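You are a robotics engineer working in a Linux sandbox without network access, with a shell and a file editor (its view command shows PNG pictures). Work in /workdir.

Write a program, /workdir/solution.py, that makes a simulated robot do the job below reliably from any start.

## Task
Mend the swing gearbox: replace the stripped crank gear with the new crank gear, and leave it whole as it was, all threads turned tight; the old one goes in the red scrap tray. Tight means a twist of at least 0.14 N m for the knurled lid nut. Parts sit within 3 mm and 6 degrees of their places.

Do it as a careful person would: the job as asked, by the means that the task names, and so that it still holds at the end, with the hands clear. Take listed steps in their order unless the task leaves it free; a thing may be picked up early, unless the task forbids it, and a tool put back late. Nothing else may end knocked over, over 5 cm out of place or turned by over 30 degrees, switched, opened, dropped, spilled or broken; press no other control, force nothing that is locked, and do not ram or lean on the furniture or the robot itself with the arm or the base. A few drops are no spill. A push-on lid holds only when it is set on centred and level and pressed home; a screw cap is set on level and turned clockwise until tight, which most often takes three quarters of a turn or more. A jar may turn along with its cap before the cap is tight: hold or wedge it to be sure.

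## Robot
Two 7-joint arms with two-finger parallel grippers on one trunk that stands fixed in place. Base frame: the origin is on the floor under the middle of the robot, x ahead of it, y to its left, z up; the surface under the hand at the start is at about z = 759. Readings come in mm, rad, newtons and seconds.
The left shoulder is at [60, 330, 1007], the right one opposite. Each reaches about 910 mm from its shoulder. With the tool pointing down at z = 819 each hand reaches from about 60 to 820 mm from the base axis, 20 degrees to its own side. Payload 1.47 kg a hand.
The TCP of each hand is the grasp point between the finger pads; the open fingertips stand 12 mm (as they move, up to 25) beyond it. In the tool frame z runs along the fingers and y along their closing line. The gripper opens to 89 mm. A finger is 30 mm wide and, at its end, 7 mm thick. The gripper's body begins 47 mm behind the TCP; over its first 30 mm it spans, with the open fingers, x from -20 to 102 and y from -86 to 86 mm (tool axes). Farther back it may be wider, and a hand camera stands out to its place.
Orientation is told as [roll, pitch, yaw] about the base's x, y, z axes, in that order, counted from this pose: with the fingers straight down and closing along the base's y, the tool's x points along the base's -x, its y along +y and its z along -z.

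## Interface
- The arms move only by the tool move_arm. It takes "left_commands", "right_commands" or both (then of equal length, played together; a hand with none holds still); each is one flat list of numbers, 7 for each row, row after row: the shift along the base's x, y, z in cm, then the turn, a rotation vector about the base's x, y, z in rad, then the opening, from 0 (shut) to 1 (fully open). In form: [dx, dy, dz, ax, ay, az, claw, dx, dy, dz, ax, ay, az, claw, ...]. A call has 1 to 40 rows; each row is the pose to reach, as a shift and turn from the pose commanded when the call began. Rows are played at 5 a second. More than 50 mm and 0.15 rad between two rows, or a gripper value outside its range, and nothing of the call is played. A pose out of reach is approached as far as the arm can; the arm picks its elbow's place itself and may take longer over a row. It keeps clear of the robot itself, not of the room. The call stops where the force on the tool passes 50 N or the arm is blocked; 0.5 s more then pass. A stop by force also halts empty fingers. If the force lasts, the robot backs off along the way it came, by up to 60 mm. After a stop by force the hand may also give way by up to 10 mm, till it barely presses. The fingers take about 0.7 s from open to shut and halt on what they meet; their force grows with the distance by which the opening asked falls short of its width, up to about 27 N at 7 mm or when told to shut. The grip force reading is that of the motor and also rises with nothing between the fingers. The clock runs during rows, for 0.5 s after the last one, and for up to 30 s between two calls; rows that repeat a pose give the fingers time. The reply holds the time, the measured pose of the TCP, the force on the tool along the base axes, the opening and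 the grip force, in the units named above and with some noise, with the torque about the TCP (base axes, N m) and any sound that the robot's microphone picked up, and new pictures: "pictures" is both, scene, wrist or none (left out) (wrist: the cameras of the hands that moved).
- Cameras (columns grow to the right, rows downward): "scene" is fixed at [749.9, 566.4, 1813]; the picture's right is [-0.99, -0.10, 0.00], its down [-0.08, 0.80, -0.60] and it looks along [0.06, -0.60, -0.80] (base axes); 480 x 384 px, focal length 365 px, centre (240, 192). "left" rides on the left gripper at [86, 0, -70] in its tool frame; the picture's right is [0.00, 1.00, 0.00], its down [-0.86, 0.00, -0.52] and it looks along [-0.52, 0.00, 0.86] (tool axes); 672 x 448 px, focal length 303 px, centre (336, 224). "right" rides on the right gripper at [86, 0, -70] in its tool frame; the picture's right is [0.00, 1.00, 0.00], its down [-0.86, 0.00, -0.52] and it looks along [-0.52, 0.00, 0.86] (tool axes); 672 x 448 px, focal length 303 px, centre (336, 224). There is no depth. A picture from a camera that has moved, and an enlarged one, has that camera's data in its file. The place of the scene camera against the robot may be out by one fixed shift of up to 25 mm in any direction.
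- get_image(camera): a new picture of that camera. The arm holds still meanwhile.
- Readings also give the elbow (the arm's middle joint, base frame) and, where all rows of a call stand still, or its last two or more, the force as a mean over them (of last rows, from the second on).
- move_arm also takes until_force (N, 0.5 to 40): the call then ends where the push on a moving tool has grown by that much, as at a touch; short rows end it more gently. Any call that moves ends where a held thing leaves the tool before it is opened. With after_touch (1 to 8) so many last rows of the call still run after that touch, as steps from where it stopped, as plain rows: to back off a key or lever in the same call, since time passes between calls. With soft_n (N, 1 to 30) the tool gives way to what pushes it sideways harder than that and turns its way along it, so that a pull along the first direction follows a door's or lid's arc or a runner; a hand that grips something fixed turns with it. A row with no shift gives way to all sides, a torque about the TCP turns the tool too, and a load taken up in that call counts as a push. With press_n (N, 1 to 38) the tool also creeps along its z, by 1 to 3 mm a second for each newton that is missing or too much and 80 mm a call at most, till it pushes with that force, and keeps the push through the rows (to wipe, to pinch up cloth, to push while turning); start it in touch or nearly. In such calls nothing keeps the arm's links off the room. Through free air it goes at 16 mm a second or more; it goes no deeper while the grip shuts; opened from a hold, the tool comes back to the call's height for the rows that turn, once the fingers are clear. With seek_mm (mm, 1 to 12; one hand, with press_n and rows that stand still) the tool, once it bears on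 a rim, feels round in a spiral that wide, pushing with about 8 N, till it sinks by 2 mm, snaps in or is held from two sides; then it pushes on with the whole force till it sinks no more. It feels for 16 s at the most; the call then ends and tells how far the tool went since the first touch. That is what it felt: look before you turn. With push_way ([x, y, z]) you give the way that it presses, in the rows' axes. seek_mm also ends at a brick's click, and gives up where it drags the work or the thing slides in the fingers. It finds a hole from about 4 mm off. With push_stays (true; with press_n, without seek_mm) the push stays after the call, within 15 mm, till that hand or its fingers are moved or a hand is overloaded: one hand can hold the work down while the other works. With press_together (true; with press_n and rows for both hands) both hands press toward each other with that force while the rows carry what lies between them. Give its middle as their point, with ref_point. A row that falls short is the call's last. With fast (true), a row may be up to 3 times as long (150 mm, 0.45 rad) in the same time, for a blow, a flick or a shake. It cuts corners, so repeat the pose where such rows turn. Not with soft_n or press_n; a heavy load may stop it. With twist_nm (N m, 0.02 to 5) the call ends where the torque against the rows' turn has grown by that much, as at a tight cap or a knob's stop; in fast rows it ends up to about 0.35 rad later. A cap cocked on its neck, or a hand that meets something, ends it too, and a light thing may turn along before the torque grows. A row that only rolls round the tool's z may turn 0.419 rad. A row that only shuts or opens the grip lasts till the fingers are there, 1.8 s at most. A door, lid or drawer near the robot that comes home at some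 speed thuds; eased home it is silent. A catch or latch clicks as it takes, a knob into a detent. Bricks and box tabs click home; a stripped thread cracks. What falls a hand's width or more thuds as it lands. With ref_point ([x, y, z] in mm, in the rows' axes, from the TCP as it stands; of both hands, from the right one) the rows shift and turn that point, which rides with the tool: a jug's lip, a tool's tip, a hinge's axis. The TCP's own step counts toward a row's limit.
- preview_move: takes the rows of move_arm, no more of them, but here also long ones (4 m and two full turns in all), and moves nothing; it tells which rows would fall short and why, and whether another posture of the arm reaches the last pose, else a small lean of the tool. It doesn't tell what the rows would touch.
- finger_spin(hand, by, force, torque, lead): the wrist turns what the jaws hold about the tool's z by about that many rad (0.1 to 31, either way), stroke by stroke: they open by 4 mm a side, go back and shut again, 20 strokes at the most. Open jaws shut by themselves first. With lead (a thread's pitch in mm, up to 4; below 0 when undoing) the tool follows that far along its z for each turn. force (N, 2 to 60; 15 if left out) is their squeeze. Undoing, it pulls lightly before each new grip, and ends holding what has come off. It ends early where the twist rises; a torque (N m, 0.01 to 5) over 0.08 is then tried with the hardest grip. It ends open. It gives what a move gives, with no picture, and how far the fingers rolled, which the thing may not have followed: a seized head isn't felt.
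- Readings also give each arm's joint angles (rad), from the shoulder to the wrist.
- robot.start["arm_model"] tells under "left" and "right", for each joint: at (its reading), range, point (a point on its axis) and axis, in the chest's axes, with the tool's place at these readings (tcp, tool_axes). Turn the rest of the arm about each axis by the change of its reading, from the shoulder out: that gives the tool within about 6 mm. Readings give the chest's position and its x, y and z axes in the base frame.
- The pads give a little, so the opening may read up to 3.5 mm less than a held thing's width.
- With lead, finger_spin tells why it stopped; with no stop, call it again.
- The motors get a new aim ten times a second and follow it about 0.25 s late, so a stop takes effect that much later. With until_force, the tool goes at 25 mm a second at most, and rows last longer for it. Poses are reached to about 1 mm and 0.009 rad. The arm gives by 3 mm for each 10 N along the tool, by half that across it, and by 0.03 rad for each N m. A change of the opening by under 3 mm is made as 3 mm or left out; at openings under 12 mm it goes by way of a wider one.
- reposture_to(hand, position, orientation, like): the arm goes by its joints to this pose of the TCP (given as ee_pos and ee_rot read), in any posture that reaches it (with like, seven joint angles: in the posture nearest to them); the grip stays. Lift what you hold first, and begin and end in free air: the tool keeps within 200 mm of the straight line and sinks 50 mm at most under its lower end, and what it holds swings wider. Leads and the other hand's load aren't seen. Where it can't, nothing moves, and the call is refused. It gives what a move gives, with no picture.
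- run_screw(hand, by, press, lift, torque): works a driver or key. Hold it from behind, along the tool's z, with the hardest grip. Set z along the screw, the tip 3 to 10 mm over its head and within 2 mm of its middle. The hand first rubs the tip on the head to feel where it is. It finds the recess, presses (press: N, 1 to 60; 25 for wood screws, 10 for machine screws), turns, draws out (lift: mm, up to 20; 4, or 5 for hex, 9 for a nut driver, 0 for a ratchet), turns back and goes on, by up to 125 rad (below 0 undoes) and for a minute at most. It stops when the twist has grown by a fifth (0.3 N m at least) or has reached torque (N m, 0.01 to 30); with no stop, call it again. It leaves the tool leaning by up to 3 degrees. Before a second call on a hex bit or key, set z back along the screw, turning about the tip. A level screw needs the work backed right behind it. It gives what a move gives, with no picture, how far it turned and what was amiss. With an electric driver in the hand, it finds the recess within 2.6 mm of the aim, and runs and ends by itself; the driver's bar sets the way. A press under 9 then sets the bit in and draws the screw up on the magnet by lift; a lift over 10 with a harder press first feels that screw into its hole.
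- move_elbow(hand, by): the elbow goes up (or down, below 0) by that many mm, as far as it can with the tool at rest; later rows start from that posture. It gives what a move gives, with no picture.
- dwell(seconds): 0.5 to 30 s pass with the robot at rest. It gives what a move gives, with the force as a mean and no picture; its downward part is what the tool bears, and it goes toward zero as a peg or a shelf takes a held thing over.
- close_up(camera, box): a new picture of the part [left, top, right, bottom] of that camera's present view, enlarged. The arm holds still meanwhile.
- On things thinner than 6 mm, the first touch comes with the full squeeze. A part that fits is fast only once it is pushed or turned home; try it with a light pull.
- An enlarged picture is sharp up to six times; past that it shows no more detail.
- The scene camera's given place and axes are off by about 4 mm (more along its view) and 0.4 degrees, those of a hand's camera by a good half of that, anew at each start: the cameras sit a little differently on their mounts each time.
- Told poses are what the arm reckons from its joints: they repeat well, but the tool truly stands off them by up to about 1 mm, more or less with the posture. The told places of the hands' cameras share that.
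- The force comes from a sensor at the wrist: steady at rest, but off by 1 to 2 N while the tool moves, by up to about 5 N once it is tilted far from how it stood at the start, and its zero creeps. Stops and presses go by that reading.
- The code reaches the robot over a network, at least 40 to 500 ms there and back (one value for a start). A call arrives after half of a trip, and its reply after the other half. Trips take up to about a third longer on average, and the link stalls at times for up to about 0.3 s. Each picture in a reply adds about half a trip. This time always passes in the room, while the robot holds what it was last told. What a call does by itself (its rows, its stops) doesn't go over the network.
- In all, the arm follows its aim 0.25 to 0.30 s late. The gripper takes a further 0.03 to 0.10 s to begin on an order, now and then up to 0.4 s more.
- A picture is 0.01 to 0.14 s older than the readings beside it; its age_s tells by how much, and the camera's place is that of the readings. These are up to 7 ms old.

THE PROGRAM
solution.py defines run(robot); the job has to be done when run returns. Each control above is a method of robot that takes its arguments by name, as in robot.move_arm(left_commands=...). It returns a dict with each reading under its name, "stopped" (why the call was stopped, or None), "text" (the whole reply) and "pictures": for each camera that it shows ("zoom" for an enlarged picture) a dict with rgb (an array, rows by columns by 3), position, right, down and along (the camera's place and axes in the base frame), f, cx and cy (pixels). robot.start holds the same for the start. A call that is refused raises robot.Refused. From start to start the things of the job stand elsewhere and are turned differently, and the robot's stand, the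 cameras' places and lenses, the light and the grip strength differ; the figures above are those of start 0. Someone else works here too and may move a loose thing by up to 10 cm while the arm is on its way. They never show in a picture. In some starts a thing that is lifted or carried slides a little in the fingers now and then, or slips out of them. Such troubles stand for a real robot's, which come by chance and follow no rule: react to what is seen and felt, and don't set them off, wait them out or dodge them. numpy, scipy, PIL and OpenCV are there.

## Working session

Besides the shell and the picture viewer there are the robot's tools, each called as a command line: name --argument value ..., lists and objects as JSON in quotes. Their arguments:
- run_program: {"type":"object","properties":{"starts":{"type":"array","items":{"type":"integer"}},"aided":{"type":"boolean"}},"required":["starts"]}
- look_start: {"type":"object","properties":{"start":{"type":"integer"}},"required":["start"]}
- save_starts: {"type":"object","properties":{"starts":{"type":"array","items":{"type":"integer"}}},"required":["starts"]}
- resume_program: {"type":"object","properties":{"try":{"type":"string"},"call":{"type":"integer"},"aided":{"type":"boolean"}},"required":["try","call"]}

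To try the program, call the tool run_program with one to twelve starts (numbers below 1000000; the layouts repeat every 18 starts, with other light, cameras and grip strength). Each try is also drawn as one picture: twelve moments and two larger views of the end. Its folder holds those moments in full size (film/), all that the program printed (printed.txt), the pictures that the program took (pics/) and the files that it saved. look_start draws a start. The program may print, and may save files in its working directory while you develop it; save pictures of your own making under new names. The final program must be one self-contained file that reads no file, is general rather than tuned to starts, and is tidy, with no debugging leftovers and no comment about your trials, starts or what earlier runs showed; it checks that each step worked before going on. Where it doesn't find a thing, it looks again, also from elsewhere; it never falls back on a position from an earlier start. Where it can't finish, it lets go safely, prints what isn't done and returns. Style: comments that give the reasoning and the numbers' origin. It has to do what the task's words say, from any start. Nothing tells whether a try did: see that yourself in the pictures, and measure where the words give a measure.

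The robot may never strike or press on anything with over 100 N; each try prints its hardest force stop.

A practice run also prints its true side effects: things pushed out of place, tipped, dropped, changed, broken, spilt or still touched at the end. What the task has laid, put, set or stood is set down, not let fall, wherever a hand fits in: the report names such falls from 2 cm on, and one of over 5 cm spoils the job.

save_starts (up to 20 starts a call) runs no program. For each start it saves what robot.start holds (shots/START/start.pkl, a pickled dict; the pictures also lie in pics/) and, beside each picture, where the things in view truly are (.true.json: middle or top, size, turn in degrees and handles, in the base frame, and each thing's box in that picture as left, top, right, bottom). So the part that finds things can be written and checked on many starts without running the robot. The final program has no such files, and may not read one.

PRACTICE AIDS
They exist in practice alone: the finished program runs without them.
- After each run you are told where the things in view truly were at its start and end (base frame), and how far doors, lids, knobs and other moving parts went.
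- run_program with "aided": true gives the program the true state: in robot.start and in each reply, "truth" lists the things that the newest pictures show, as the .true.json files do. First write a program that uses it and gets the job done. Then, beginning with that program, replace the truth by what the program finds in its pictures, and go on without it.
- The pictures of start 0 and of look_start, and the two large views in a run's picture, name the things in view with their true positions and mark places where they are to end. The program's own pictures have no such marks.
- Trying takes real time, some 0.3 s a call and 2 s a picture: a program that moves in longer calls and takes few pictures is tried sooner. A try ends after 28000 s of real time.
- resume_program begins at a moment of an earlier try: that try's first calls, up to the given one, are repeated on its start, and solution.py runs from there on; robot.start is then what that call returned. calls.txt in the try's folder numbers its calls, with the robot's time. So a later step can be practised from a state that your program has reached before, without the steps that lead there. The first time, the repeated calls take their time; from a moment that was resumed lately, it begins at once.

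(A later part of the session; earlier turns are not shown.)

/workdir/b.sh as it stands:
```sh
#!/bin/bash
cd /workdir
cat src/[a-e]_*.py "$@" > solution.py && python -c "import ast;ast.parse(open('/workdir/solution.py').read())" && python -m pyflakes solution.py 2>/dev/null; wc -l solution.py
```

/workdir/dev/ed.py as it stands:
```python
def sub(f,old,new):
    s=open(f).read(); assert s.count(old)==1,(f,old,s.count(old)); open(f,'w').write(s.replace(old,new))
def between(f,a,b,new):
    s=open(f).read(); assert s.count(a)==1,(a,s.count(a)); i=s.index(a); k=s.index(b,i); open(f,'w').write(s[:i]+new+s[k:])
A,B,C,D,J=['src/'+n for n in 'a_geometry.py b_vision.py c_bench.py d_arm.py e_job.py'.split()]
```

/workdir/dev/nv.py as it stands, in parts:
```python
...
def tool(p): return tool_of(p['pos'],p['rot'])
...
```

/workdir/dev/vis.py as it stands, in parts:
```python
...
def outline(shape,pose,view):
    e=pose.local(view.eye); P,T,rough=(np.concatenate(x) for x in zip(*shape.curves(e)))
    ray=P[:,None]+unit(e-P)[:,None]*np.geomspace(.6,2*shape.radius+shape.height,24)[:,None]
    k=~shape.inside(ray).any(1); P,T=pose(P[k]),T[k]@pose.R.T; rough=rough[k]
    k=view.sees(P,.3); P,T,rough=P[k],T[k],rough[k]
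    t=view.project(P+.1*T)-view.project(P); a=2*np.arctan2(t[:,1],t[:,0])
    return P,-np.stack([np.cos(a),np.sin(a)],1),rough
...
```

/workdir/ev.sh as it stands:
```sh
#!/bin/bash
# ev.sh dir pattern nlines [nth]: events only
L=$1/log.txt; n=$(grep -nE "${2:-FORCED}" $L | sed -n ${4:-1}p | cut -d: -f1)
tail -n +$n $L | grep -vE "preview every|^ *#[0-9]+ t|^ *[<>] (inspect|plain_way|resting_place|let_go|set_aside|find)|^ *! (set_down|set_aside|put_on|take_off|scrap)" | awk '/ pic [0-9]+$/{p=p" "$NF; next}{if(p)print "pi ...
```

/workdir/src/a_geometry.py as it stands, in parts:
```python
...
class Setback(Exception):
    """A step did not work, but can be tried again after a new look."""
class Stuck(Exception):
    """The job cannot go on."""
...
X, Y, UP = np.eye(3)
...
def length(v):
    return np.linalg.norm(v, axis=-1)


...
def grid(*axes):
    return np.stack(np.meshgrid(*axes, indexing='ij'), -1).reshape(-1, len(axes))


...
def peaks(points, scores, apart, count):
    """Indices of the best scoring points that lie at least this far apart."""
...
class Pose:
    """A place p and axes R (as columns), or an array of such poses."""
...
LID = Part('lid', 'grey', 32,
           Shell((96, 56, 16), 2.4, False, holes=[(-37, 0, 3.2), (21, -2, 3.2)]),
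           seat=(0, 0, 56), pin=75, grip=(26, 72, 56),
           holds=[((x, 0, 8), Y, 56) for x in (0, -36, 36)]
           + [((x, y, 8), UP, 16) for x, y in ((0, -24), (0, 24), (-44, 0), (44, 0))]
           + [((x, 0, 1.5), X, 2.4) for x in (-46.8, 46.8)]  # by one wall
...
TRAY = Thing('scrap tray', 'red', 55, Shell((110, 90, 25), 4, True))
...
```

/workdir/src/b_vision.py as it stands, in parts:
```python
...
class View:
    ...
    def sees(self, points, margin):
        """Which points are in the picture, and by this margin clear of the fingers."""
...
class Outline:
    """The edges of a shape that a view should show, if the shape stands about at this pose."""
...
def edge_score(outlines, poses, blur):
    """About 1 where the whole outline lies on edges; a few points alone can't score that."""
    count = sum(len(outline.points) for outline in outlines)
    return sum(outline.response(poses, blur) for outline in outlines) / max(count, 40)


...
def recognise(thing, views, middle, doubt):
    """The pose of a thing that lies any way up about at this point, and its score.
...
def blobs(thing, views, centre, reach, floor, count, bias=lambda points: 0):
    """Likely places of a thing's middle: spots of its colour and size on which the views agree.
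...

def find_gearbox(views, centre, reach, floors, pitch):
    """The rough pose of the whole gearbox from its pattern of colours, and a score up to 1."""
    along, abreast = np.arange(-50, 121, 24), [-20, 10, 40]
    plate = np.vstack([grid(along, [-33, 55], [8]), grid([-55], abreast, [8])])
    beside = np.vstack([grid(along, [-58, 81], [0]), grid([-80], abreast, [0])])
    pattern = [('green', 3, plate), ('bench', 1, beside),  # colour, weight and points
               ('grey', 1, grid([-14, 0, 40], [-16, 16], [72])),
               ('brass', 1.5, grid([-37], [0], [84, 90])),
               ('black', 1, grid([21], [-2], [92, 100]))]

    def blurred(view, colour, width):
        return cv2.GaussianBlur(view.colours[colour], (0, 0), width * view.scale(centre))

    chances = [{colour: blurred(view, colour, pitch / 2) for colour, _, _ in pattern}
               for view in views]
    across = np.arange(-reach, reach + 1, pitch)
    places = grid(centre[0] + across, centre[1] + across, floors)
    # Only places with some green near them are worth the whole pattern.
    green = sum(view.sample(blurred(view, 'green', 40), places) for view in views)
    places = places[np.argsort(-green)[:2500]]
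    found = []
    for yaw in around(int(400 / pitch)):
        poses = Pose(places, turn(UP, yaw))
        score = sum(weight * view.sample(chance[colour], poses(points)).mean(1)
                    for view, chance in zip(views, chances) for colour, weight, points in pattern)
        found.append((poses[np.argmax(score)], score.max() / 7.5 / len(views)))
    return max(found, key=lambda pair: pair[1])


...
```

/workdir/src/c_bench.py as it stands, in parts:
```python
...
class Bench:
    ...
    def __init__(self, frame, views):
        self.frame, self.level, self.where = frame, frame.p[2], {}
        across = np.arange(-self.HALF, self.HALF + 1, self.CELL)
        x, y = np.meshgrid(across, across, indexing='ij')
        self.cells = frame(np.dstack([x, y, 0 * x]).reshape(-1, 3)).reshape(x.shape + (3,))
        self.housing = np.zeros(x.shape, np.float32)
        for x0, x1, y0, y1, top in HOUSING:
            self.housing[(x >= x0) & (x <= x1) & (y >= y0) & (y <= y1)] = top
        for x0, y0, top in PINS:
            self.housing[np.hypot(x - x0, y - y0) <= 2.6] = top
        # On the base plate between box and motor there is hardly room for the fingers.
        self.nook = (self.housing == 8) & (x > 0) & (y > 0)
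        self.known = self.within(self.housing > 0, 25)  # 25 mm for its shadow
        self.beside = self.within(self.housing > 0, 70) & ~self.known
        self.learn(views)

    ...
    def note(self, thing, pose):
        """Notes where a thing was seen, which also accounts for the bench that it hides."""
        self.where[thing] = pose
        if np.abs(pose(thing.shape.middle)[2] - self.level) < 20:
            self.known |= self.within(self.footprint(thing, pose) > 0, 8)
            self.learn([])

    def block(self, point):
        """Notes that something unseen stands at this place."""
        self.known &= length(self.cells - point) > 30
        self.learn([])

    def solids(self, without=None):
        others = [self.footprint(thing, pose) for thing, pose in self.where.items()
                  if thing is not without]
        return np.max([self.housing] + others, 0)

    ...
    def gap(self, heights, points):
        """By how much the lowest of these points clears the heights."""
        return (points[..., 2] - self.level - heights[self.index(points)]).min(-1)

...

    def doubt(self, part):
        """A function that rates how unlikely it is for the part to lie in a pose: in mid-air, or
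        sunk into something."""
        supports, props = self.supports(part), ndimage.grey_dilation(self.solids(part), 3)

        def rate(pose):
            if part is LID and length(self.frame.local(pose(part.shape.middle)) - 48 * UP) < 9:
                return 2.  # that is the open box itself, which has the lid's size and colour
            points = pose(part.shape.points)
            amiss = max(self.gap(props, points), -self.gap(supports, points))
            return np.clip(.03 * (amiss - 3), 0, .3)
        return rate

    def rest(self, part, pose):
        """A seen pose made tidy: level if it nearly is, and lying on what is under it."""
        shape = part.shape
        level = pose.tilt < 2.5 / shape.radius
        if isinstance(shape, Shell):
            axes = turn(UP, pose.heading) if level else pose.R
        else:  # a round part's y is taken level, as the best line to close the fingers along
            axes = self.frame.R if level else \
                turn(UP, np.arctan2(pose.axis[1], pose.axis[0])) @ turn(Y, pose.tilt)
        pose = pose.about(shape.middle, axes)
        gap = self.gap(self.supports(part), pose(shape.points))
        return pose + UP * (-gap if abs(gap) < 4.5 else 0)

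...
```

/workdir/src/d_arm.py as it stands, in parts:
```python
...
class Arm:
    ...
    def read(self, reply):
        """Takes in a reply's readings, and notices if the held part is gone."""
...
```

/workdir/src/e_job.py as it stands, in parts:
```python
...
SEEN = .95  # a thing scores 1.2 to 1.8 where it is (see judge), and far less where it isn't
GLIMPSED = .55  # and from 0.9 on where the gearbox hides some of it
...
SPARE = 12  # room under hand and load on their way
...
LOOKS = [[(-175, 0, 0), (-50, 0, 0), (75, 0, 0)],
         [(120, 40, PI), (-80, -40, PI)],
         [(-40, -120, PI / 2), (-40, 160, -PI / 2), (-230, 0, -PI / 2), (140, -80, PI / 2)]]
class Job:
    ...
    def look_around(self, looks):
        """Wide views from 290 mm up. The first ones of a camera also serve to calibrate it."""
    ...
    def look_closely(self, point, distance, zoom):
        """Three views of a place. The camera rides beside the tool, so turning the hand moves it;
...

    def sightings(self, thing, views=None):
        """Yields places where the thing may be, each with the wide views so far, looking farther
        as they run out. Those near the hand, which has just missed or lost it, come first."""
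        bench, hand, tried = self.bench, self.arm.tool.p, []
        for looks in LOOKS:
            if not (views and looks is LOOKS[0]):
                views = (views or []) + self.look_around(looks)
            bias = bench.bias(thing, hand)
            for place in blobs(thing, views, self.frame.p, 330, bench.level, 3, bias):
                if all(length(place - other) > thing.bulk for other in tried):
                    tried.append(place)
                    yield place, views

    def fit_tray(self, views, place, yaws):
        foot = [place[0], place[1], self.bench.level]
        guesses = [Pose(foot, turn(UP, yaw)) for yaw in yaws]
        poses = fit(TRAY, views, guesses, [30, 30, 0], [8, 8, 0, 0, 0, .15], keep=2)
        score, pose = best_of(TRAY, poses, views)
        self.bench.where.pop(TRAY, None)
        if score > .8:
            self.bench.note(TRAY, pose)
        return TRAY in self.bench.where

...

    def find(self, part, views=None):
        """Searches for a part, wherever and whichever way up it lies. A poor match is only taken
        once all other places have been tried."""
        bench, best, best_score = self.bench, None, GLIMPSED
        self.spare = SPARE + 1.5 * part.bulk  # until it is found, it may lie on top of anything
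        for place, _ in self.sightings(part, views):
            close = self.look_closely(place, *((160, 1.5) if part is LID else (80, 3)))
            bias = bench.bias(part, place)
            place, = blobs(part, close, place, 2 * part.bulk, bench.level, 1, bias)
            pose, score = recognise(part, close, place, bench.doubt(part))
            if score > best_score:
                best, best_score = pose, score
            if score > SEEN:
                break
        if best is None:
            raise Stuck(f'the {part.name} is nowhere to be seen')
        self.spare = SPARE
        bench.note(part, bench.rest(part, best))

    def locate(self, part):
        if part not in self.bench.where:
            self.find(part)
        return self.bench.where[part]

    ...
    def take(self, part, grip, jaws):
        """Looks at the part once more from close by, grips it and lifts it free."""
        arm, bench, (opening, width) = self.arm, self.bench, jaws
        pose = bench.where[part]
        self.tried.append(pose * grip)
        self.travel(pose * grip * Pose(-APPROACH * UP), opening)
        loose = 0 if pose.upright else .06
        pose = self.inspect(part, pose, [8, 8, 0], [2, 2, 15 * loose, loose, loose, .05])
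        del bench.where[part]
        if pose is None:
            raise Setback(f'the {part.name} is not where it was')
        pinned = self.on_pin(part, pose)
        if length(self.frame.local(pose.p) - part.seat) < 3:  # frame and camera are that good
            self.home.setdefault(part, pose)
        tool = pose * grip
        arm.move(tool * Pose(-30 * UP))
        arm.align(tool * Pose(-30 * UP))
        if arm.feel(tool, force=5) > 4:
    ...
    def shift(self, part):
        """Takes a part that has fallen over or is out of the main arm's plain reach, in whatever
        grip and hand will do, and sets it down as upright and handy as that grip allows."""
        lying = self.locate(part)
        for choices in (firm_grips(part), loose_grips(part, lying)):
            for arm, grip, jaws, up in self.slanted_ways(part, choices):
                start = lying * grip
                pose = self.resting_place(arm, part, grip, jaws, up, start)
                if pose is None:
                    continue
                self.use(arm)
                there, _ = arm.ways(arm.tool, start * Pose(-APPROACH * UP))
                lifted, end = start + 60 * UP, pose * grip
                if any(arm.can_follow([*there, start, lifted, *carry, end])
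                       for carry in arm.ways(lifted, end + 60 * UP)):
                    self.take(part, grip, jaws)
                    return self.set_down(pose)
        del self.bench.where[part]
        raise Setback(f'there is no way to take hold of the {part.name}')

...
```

```bash
cd /workdir && python - <<'E'
exec(open('dev/ed.py').read())
sub(B,'''def find_gearbox(views''','''def likenesses(thing, views, centre, reach, floor, count, bias):
    """Likely places of a round thing's middle by its outline alone, if it stands on the bench. The
    white gear scores 0.4 to 0.8 even where glare has taken its colour, clutter about 0.3."""
    across = np.arange(-reach, reach + 1, thing.shape.grain)
    feet = grid(centre[0] + across, centre[1] + across, [floor])
    total = witnesses = 0
    for view in views:
        ahead = Pose(view.eye + view.axes[2] * (floor - view.eye[2]) / view.axes[2, 2])
        seen = view.sees(feet, 3)
        total += seen * edge_score([Outline(thing.shape, ahead, view)], Pose(feet), 1.5)
        witnesses += seen
    points = feet + thing.shape.middle
    scores = total / np.maximum(witnesses, 1.33) + bias(points)
    return [points[i] for i in peaks(points, scores, 2 * thing.bulk, count)]


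def find_gearbox(views''')
between(J,"    def sightings(self, thing, views=None):","    def fit_tray(",'''    def sightings(self, thing, views=None):
        """Yields places where the thing may be, each with the wide views so far, looking farther
        as they run out. Those near the hand, which has just missed or lost it, come first."""
        bench, hand, tried = self.bench, self.arm.tool.p, []
        cues = [(blobs, 3)] + [(likenesses, 1)] * isinstance(thing.shape, Round)
        for looks in LOOKS:
            if not (views and looks is LOOKS[0]):
                views = (views or []) + self.look_around(looks)
            bias = bench.bias(thing, hand)
            for cue, count in cues:
                for place in cue(thing, views, self.frame.p, 330, bench.level, count, bias):
                    if all(length(place - other) > thing.bulk for other in tried):
                        tried.append(place)
                        yield place, views

''')
E
cat > dev/gainhook.py <<'E'

# ---- brighter or darker pictures (dev only) ----
_GAIN=1.15
def _gain(r):
    for p in (r.get('pictures') or {}).values(): p['rgb']=np.uint8(np.clip(p['rgb']*np.float32(_GAIN)+.5,0,255))
    return r
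class _G:
    def __init__(s,r): s._r=r; s.start=_gain(r.start); s.Refused=r.Refused
    def __getattr__(s,n):
        f=getattr(s._r,n); return lambda **k:_gain(f(**k))
_run2=run
def run(robot): return _run2(_G(robot))
E
./b.sh dev/hook.py dev/gainhook.py; awk 'length>100' src/*.py; tail -32 dev/hook.py | head -30
```

```text
1942 solution.py
for _n in 'survey first_sight measure_gearbox set_frame touch_bench find_tray fit_tray find inspect plain_way resting_place take let_go set_down set_aside shift insert tighten push_knob take_off scrap scrapped put_on withdraw'.split():
    if hasattr(Job,_n): _wrap(Job,_n)
_wrap(Arm,'reset')
_judge=judge
def judge(thing,pose,views):
    s=_judge(thing,pose,views)
    import sys
    who=sys._getframe(1).f_code.co_name
    if who not in ('merit','<listcomp>','<genexpr>'): _log('judge',who,thing.name,f'{s:.2f}',_fmt(pose),_err(thing,pose))
    return s
_best_of=best_of
def best_of(thing,poses,views):
    import sys
    s,pose=_best_of(thing,poses,views)
    _log('judge',sys._getframe(1).f_code.co_name,thing.name,f'{s:.2f}',_fmt(pose),_err(thing,pose),'' if pose is poses[0] or length(pose.p-poses[0].p)<1.5 else 'ALT')
    return s,pose
_recognise=recognise
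def recognise(thing,views,middle,doubt):
    p,s=_recognise(thing,views,middle,doubt); _log('recognise',thing.name,middle,f'{s:.2f}',_fmt(p),_err(thing,p)); return p,s
_init=Job.__init__
def _i(s,robot): _JOB[0]=s; _init(s,robot)
Job.__init__=_i
_run=run
def run(robot):
    try: _run(_Proxy(robot))
    except Exception:
        _log(_tb.format_exc()); print(_tb.format_exc()[-600:])
    finally:
        j=_JOB[0]
        _pickle.dump(_PICS,open('pics.pkl','wb'))
```

run_program --starts '[3017]' --aided true

```text
start 3017: the program ran to its end; ended at 596 s after 236 calls; force stops 0; side effects: none; picture: runs/075_start3017/film.png
truly, at the start (base frame, mm): new crank gear middle [516.0, 151.0, 772.0], turned 71.0 degrees; gearbox lid middle [560.0, -92.0, 823.0], turned -90.0 degrees; knurled lid nut middle [560.0, -55.0, 841.0], turned -90.0 degrees; swing knob middle [558.0, -113.0, 847.0], turned -90.0 degrees; swing scrap top [470.0, -16.0, 763.0], turned -102.0 degrees; red scrap tray middle [470.0, -16.0, 771.0], turned -102.0 degrees
truly, at the end (base frame, mm): new crank gear middle [558.0, -86.0, 812.0], turned 71.0 degrees; gearbox lid middle [561.0, -91.0, 823.0], turned -90.0 degrees; knurled lid nut middle [560.0, -55.0, 841.0], turned 10.0 degrees; swing knob middle [558.0, -113.0, 847.0], turned -99.0 degrees; stripped crank gear middle [475.0, -10.0, 776.0], turned -75.0 degrees; swing scrap top [470.0, -16.0, 763.0], turned -102.0 degrees
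truly, parts that move: press ram slides from 0 (shut) to 44 (open) mm: -0 at the start, -0 to -0 on the way, -0 at the end
The gearbox is mended.
calls 236 clock 595.9 cpu 24
```

```bash
cd /workdir && grep -E "judge|recognise" runs/075_start3017/log.txt | sed -E 's/ +/ /g; s/<.*>//' | awk '{printf "%s;", $0} END{print ""}' | sed 's/judge //g; s/ ERR//g' | cut -c1-1800; cat > dev/gainhook.py <<'E'

# ---- brighter or darker pictures (dev only) ----
_GAIN=[1]
_CASES=[(1.35,1.35,1.35),(.55,.55,.55),(1.0,1.15,1.4),(.75,.68,.55)]
def _gain(r):
    for p in (r.get('pictures') or {}).values():
        p['rgb']=np.uint8(np.clip(p['rgb']*np.float32(_GAIN[0])+.5+_NZ.normal(0,2,p['rgb'].shape),0,255))
    return r
_NZ=np.random.default_rng(0)
class _G:
    def __init__(s,r): s._r=r; s.start=_gain(r.start); s.Refused=r.Refused
    def __getattr__(s,n):
        f=getattr(s._r,n); return lambda **k:_gain(f(**k))
_run2=run
def run(robot):
    import os
    k=int(open('/tmp/gaincase').read()) if os.path.exists('/tmp/gaincase') else 0
    _GAIN[0]=_CASES[_K]; print('gain',_GAIN[0])
    return _run2(_G(robot))
E
sed -i '/import os$/d; /gaincase/d' dev/gainhook.py; echo "_K=0" > /tmp/k.py; ./b.sh dev/hook.py dev/gainhook.py /tmp/k.py
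```

```text
 foot_of knob 1.28  [-0.29 -0.27 0.95]; foot_of lid nut 1.48  [-0.19 0.06 0.73]; foot_of knob 1.68  [ 0.44 -0.15 0.1 ]; foot_of lid nut 1.63  [0.23 0.35 0.1 ]; foot_of knob 1.77  [-0.71 -1.27 0.1 ]; foot_of lid nut 1.70  [-0.37 -0.51 0.1 ]; foot_of knob 1.84  [-0.67 0.09 0.1 ]; foot_of lid nut 1.67  [-0.48 0.55 0.1 ]; fit_tray scrap tray 1.53  [0.49 0.52 0.6 ] ; recognise new crank gear [518.48 140.34 767.1 ] 1.35  [ 0.46 0.72 -0.17]; inspect knob 1.73  [-0.1 -0.23 0.1 ] ; inspect lid nut 1.47  [ 0.04 -0.08 0.1 ] ; inspect lid 1.64  [-0.11 0.26 0.1 ] ; inspect worm wheel 1.43  [0.08 0.26 0.1 ] ; inspect stripped crank gear 1.66  [-0.02 0.42 0.1 ] ; fit_tray scrap tray 1.24  [-0.9 -2.43 0.6 ] ; inspect stripped crank gear 1.79  [-0.91 0.73 0.09] ; fit_tray scrap tray 1.47  [-0.52 1.52 0.6 ] ; inspect new crank gear 1.52  [0.53 0.24 0.1 ] ; inspect new crank gear 0.78  [-0.38 -0.21 1.07] ; inspect new crank gear 1.41  [0.09 0.07 0.69] ; inspect worm wheel 1.87  [-0.4 -0.15 0.1 ] ; inspect worm wheel 1.07  [-0.18 -0.39 0.22] ; inspect worm wheel 1.47  [-0.07 0.32 -0.45] ; inspect lid 1.57  [-0.07 0.02 0.1 ] ; inspect lid 1.36  [ 0.06 0.17 -0.01] ; inspect lid 1.75  [-0.35 -0.4 -0.51] ; inspect lid nut 1.53  [-0.35 0.83 0.1 ] ; inspect lid nut 1.43  [-0.11 0.16 0.27] ; inspect lid nut 1.45  [ 0.34 -0.09 0.21] ; inspect knob 1.88  [-0.44 0.95 0.1 ] ; inspect knob 1.43  [0.26 0.37 0.33] ; inspect knob 1.73  [-0.04 -0.31 -0.02] ; inspect stripped crank gear 1.74  [-0.61 0.57 0.09] ; fit_tray scrap tray 1.40  [0.17 1.78 0.6 ] ;
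1948 solution.py
```

run_program --starts '[1014,3017]' --aided true

```text
start 1014: the program ran to its end; ended at 1536 s after 729 calls; force stops 0; side effects: none; picture: runs/076_start1014/film.png
truly, at the start (base frame, mm): new crank gear middle [515.0, 15.0, 772.0], turned -98.0 degrees; gearbox lid middle [610.0, -42.0, 823.0], turned -90.0 degrees; knurled lid nut middle [610.0, -5.0, 841.0], turned -90.0 degrees; swing knob middle [608.0, -63.0, 847.0], turned -90.0 degrees; swing scrap top [604.0, 146.0, 763.0], turned -51.0 degrees; red scrap tray middle [604.0, 146.0, 771.0], turned -51.0 degrees
truly, at the end (base frame, mm): new crank gear middle [608.0, -36.0, 812.0], turned -93.0 degrees; worm wheel middle [532.0, -49.0, 772.0], turned -90.0 degrees; gearbox lid middle [724.0, 83.0, 767.0], turned -105.0 degrees; knurled lid nut middle [653.0, 59.0, 769.0], turned -71.0 degrees; swing knob middle [520.0, -95.0, 773.0], turned -105.0 degrees; stripped crank gear middle [605.0, 140.0, 776.0], turned -90.0 degrees; swing scrap top [604.0, 146.0, 763.0], turned -51.0 degrees
truly, parts that move: press ram slides from 0 (shut) to 44 (open) mm: -0 at the start, -0 to -0 on the way, -0 at the end; press lever turns from 0 (shut) to 115 (open) degrees: -0 at the start, -0 to -0 on the way, -0 at the end
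gain (1.35, 1.35, 1.35)
fit the new crank gear: the new crank gear does not sit right; trying again
fit the new crank gear: the fingers did not close on the new crank gear; trying again
fit the new crank gear: the fingers did not close on the new crank gear; trying again
fit the new crank gear: the fingers did not close on the new crank gear; trying again
fit the new crank gear: the fingers did not close on the new crank gear; trying again
Giving up: the new crank gear is nowhere to be seen. Not done: fit the new crank gear; fit the worm wheel; fit the lid; screw the lid nut tight; push the knob home; see that the stripped gear is still in the tray.
calls 729 clock 1536.5 cpu 499

start 3017: the program ran to its end; ended at 626 s after 252 calls; force stops 0; side effects: none; picture: runs/076_start3017/film.png
truly, at the start (base frame, mm): new crank gear middle [516.0, 151.0, 772.0], turned 71.0 degrees; gearbox lid middle [560.0, -92.0, 823.0], turned -90.0 degrees; knurled lid nut middle [560.0, -55.0, 841.0], turned -90.0 degrees; swing knob middle [558.0, -113.0, 847.0], turned -90.0 degrees; swing scrap top [470.0, -16.0, 763.0], turned -102.0 degrees; red scrap tray middle [470.0, -16.0, 771.0], turned -102.0 degrees
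truly, at the end (base frame, mm): new crank gear middle [558.0, -86.0, 812.0], turned 71.0 degrees; gearbox lid middle [560.0, -91.0, 823.0], turned -90.0 degrees; knurled lid nut middle [560.0, -55.0, 841.0], turned 10.0 degrees; swing knob middle [558.0, -113.0, 847.0], turned -91.0 degrees; stripped crank gear middle [474.0, -10.0, 776.0], turned -75.0 degrees; swing scrap top [470.0, -16.0, 763.0], turned -102.0 degrees
truly, parts that move: press ram slides from 0 (shut) to 44 (open) mm: -0 at the start, -0 to -0 on the way, -0 at the end
gain (1.35, 1.35, 1.35)
The gearbox is mended.
calls 252 clock 625.7 cpu 27
```

```bash
cd /workdir && ./ev.sh runs/076_start1014 "> put_on new" 44 1 | cut -c1-140
```

```text
> put_on new crank gear 
> take new crank gear <[ 0. 0. 38.] yaw 0 lean 0> [28,13] 
pics 41
judge inspect new crank gear 1.07 <[514.3 15.4 759.8] hd -90 tilt 0.0> ERR [-0.7 0.36 0.8 ] 
> insert new crank gear <[608.2 -35.7 799.8] hd -90 tilt 0.0> 
pics 42
judge inspect new crank gear 0.81 <[608.1 -35.2 861.3] hd -90 tilt 0.5> ERR [0.1 0.67 1.27] 
pics 43
judge inspect new crank gear 0.89 <[607.6 -36.5 800.6] hd -90 tilt 2.8> ERR [-0.17 0.07 1.62] 
> put_on new crank gear 
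pics 44 45 46 47 48 49
recognise new crank gear [624.69 -86.76 820.3 ] 0.35 <[630.2 -83. 839.9] yaw -15 lean 8> ERR [ 23.81 -46.45 15.03]
pics 50 51 52
recognise new crank gear [609.69 -56.76 835.3 ] 0.49 <[622. -63.2 838.9] yaw 179 lean 53> ERR [ 3.54 -27.13 19.16]
pics 53 54 55
recognise new crank gear [620.94 -86.76 805.3 ] 0.19 <[629.9 -80.8 809.7] hd 0 tilt 105.8> ERR [ 34.45 -44.18 -5.87]
pics 56 57 58
recognise new crank gear [607.29 135.24 775.3 ] 0.71 <[608.5 139.3 763.5] hd 125 tilt 0.8> ERR [ 0.31 175.36 -35.47]
pics 59 60 61 62 63
recognise new crank gear [733.44 85.74 782.8 ] 0.44 <[731.4 94.6 790.7] yaw -8 lean 58> ERR [134.4 129.88 -28.08]
pics 64 65 66
recognise new crank gear [722.19 115.74 782.8 ] 0.34 <[726.1 109.3 791.4] hd -17 tilt 98.8> ERR [105.79 149.03 -22.55]
pics 67 68 69 70
> shift new crank gear 
> take new crank gear <[ 0. -0. 32.2] yaw 1 lean 0> [50.98,38.98] 
pics 71
judge inspect new crank gear 1.08 <[608.1 139.3 763.5] hd -90 tilt 0.0> ERR [ 0.07 175.3 -35.47] 
! take Setback('the fingers did not close on the new crank gear') 
! shift Setback('the fingers did not close on the new crank gear') 
> put_on new crank gear 
pics 72 73 74 75 76 77
recognise new crank gear [740.94 108.24 782.8 ] 0.49 <[750.6 104.7 791. ] yaw 167 lean 67> ERR [131.12 144.05 -26.07]
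pics 78 79 80
recognise new crank gear [624.69 -86.76 820.3 ] 0.36 <[630.1 -82.7 840.7] yaw -15 lean 9> ERR [ 23.81 -45.72 15.88]
pics 81 82 83
recognise new crank gear [744.69 108.24 782.8 ] 0.56 <[751.5 106.5 793.5] yaw 167 lean 68> ERR [131.89 145.88 -23.31]
pics 84 85 86
recognise new crank gear [607.29 145.64 775.3 ] 0.72 <[607.3 140.1 763.4] hd 40 tilt 0.6> ERR [ -0.83 176.05 -35.64]
pics 87 88 89 90 91
recognise new crank gear [729.69 104.49 797.8 ] 0.44 <[739.9 112.2 799.1] hd 158 tilt 60.4> ERR [142.72 144.96 -6.45]
pics 92 93 94 95 96 97 98
recognise new crank gear [740.94 108.24 782.8 ] 0.52 <[749.6 102.4 791.5] yaw 161 lean 65> ERR [130.3 141.65 -26.03]
pics 99 100 101
recognise new crank gear [744.69 111.99 782.8 ] 0.37 <[748.7 106.2 781. ] hd 159 tilt 59.7> ERR [151.47 139.23 -24.4 ]
```

```bash
cd /workdir && python - <<'E'
exec(open('dev/ed.py').read())
between(C,"    def doubt(self, part):","    def rest(",'''    def doubt(self, part):
        """A function that rates how unlikely it is for the part to lie in a pose: in mid-air, sunk
        into something, or just where something else is that looks like it."""
        supports, props = self.supports(part), ndimage.grey_dilation(self.solids(part), 3)
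        # The open box has the lid's size and colour, and the round parts are alike in outline.
        doubles = [self.frame(48 * UP)] if part is LID else [
            pose(thing.shape.middle) for thing, pose in self.where.items()
            if isinstance(thing.shape, Round) and thing is not part]

        def rate(pose):
            if any(length(pose(part.shape.middle) - double) < 9 for double in doubles):
                return 2.
            points = pose(part.shape.points)
            amiss = max(self.gap(props, points), -self.gap(supports, points))
            return np.clip(.03 * (amiss - 3), 0, .3)
        return rate

''')
sub(C,'''        self.frame, self.level, self.where = frame, frame.p[2], {}
''','''        self.frame, self.level = frame, frame.p[2]
        self.where, self.last_seen = {}, {}  # poses that hold now, and middles that no longer may
''')
sub(C,'''    def block(self, point):''','''    def forget(self, thing):
        if thing in self.where:
            self.last_seen[thing] = self.where.pop(thing)(thing.shape.middle)

    def block(self, point):''')
between(J,"    def sightings(self, thing, views=None):","    def fit_tray(",'''    def sightings(self, thing, views=None):
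        """Yields places where the thing may be, each with the wide views so far, looking farther
        as they run out. Those near the hand, which has just missed or lost it, come first."""
        bench, hand, tried = self.bench, self.arm.tool.p, []

        def places(views):
            search = thing, views, self.frame.p, 330, bench.level
            yield from blobs(*search, 3, bench.bias(thing, hand))
            if isinstance(thing.shape, Round):
                yield from likenesses(*search, 1, bench.bias(thing, hand))

        for looks in LOOKS:
            if not (views and looks is LOOKS[0]):
                views = (views or []) + self.look_around(looks)
            for place in places(views):
                if all(length(place - other) > thing.bulk for other in tried):
                    tried.append(place)
                    yield place, views
            if looks is LOOKS[0] and thing in bench.last_seen:
                yield bench.last_seen[thing], views

''')
between(J,"    def find(self, part, views=None):","    def locate(",'''    def matches(self, part, views):
        """Yields poses in which the part may lie, with their scores. Its colour in the close views
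        tells the middle better than the wide ones did, unless glare or shade has changed that."""
        bench = self.bench
        for place, _ in self.sightings(part, views):
            close = self.look_closely(place, *((160, 1.5) if part is LID else (80, 3)))
            spot, = blobs(part, close, place, 2 * part.bulk, bench.level, 1, bench.bias(part, place))
            for middle in (spot, place):
                yield recognise(part, close, middle, bench.doubt(part))

    def find(self, part, views=None):
        """Searches for a part, wherever and whichever way up it lies. A poor match is only taken
        once all other places have been tried."""
        best, best_score = None, GLIMPSED
        self.spare = SPARE + 1.5 * part.bulk  # until it is found, it may lie on top of anything
        for pose, score in self.matches(part, views):
            if score > best_score:
                best, best_score = pose, score
            if score > SEEN:
                break
        if best is None:
            raise Stuck(f'the {part.name} is nowhere to be seen')
        self.spare = SPARE
        self.bench.note(part, self.bench.rest(part, best))

''')
sub(J,"        self.bench.where.pop(TRAY, None)\n","        self.bench.forget(TRAY)\n")
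sub(J,"        del bench.where[part]\n","        bench.forget(part)\n")
sub(J,"        del self.bench.where[part]\n        raise Setback(f'there is no way","        self.bench.forget(part)\n        raise Setback(f'there is no way")
sub(J,"            del self.bench.where[part]\n","            self.bench.forget(part)\n")
E
awk 'length>100' src/*.py; cat dev/margins.py | head -30; python dev/margins.py runs/074* runs/057* runs/058*
```

```text
            spot, = blobs(part, close, place, 2 * part.bulk, bench.level, 1, bench.bias(part, place))
import sys,re,glob,collections
import numpy as np
S=collections.defaultdict(list)
for d in sys.argv[1:]:
    stack=[]
    for l in open(d+'/log.txt'):
        dep=len(l)-len(l.lstrip()); t=l.split()
        if not t: continue
        if t[0]=='>':
            stack=stack[:dep]+[t[1]]
        elif t[0]=='judge':
            m=re.match(r'\s*judge (\S+) (.*?) (-?\d\.\d\d) <.*?>(?: ERR \[(.*)\])?',l)
            ctx=[x for x in stack[:dep] if x not in('inspect',)]
            e=np.array(m[4].split(),float) if m[4] else np.zeros(3)
            S[(ctx[-1] if ctx else '',m[1],m[2])].append((float(m[3]),d[5:],np.hypot(*e[:2]),e[2]))
        elif t[0]=='recognise':
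            m=re.match(r'\s*recognise (.*?) \[.*?\] (-?\d\.\d\d) <.*?>(?: ERR \[(.*)\])?',l)
            e=np.array(m[3].split(),float) if m[3] else np.zeros(3)
            S[('rec','',m[1])].append((float(m[2]),d[5:],np.hypot(*e[:2]),e[2]))
for k,v in sorted(S.items()):
    v.sort(); s=np.array([x[0] for x in v])
    print(k,len(v),'med %.2f'%np.median(s),'low',[(x[0],x[1]) for x in v[:3]],'err %.1f/%.1f'%(np.median([x[2] for x in v]),max(x[2] for x in v if x[0]>.55) if s.max()>.55 else 0))
('fit_tray', '<genexpr>', 'scrap tray') 96 med 1.34 low [(0.69, '058_start70007'), (0.7, '057_start1014'), (0.71, '057_start1010')] err 2.4/15.5
('fit_tray', 'fit_tray', 'scrap tray') 45 med 1.42 low [(1.12, '074_start3013'), (1.13, '074_start3012'), (1.14, '074_start3011')] err 1.8/5.1
('insert', 'inspect', 'knob') 35 med 1.47 low [(1.27, '057_start1010'), (1.29, '074_start3013'), (1.35, '074_start3006')] err 0.8/1.9
('insert', 'inspect', 'lid') 35 med 1.38 low [(1.16, '074_start3007'), (1.18, '074_start3012'), (1.2, '058_start70007')] err 0.9/2.1
('insert', 'inspect', 'lid nut') 35 med 1.62 low [(1.38, '058_start81234'), (1.39, '057_start1015'), (1.41, '057_start1012')] err 0.8/2.2
('insert', 'inspect', 'new crank gear') 35 med 0.70 low [(0.62, '058_start345679'), (0.62, '058_start52341'), (0.62, '058_start66061')] err 0.8/1.8
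('insert', 'inspect', 'worm wheel') 35 med 1.08 low [(0.94, '074_start3011'), (0.99, '057_start1011'), (1.0, '058_start20002')] err 0.9/2.0
('measure_gearbox', 'foot_of', 'knob') 108 med 1.79 low [(1.54, '074_start3013'), (1.55, '057_start1013'), (1.55, '074_start3016')] err 1.3/3.9
('measure_gearbox', 'foot_of', 'lid nut') 108 med 1.59 low [(1.42, '057_start1015'), (1.43, '057_start1019'), (1.44, '057_start1013')] err 0.9/3.9
('put_on', 'inspect', 'knob') 35 med 1.75 low [(1.68, '058_start99991'), (1.69, '057_start1011'), (1.69, '058_start456790')] err 0.8/1.9
('put_on', 'inspect', 'lid') 35 med 1.68 low [(1.59, '057_start1009'), (1.59, '058_start52341'), (1.6, '074_start3008')] err 0.9/1.9
('put_on', 'inspect', 'lid nut') 35 med 1.60 low [(1.27, '057_start1014'), (1.3, '058_start81234'), (1.32, '057_start1012')] err 0.7/2.2
('put_on', 'inspect', 'new crank gear') 35 med 1.38 low [(1.22, '057_start1011'), (1.22, '058_start456790'), (1.22, '074_start3006')] err 0.8/2.8
('put_on', 'inspect', 'worm wheel') 35 med 1.38 low [(1.26, '058_start52341'), (1.28, '057_start1011'), (1.29, '057_start1013')] err 1.0/2.1
('rec', '', 'lid') 3 med 1.75 low [(1.71, '057_start1009'), (1.75, '057_start1017'), (1.95, '058_start123456')] err 1.2/1.3
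('rec', '', 'lid nut') 1 med 1.64 low [(1.64, '058_start52341')] err 0.8/0.8
('rec', '', 'new crank gear') 46 med 1.46 low [(0.1, '057_start1019'), (0.1, '074_start3017'), (0.26, '074_start3017')] err 0.9/81.6
('rec', '', 'worm wheel') 2 med 1.75 low [(1.74, '057_start1013'), (1.75, '057_start1018')] err 1.4/2.1
('scrap', 'inspect', 'stripped crank gear') 24 med 1.79 low [(1.76, '057_start1008'), (1.76, '058_start456790'), (1.77, '058_start45678')] err 1.2/2.0
('scrapped', 'inspect', 'stripped crank gear') 22 med 1.77 low [(1.74, '074_start3009'), (1.75, '074_start3009'), (1.75, '074_start3015')] err 1.1/2.6
('survey', 'foot_of', 'knob') 36 med 1.39 low [(0.97, '057_start1013'), (1.02, '057_start1016'), (1.03, '057_start1011')] err 0.8/2.8
('survey', 'foot_of', 'lid nut') 36 med 1.42 low [(0.93, '057_start1013'), (1.0, '057_start1016'), (1.02, '057_start1011')] err 0.5/2.1
('take', 'inspect', 'knob') 70 med 1.79 low [(1.64, '058_start456790'), (1.67, '057_start1014'), (1.68, '074_start3007')] err 0.8/2.3
('take', 'inspect', 'lid') 73 med 1.59 low [(0.06, '057_start1009'), (0.1, '057_start1017'), (1.28, '058_start31337')] err 0.8/2.4
('take', 'inspect', 'lid nut') 72 med 1.64 low [(1.25, '058_start234567'), (1.29, '057_start1014'), (1.31, '058_start81234')] err 0.8/2.3
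('take', 'inspect', 'new crank gear') 37 med 1.53 low [(1.29, '057_start1014'), (1.31, '057_start1012'), (1.32, '058_start45678')] err 0.8/2.3
('take', 'inspect', 'stripped crank gear') 35 med 1.63 low [(1.51, '057_start1014'), (1.52, '058_start45678'), (1.54, '057_start1012')] err 0.8/2.3
('take', 'inspect', 'worm wheel') 72 med 1.55 low [(0.11, '057_start1013'), (1.24, '057_start1011'), (1.24, '058_start52341')] err 0.9/2.5
```

```bash
cd /workdir; wc -l src/*.py; awk 'length>100{print FILENAME": "FNR}' src/*.py; cat b.sh
```

```text
  412 src/a_geometry.py
  317 src/b_vision.py
  153 src/c_bench.py
  211 src/d_arm.py
  767 src/e_job.py
 1860 total
src/e_job.py: 380
#!/bin/bash
cd /workdir
cat src/[a-e]_*.py "$@" > solution.py && python -c "import ast;ast.parse(open('/workdir/solution.py').read())" && python -m pyflakes solution.py 2>/dev/null; wc -l solution.py
```

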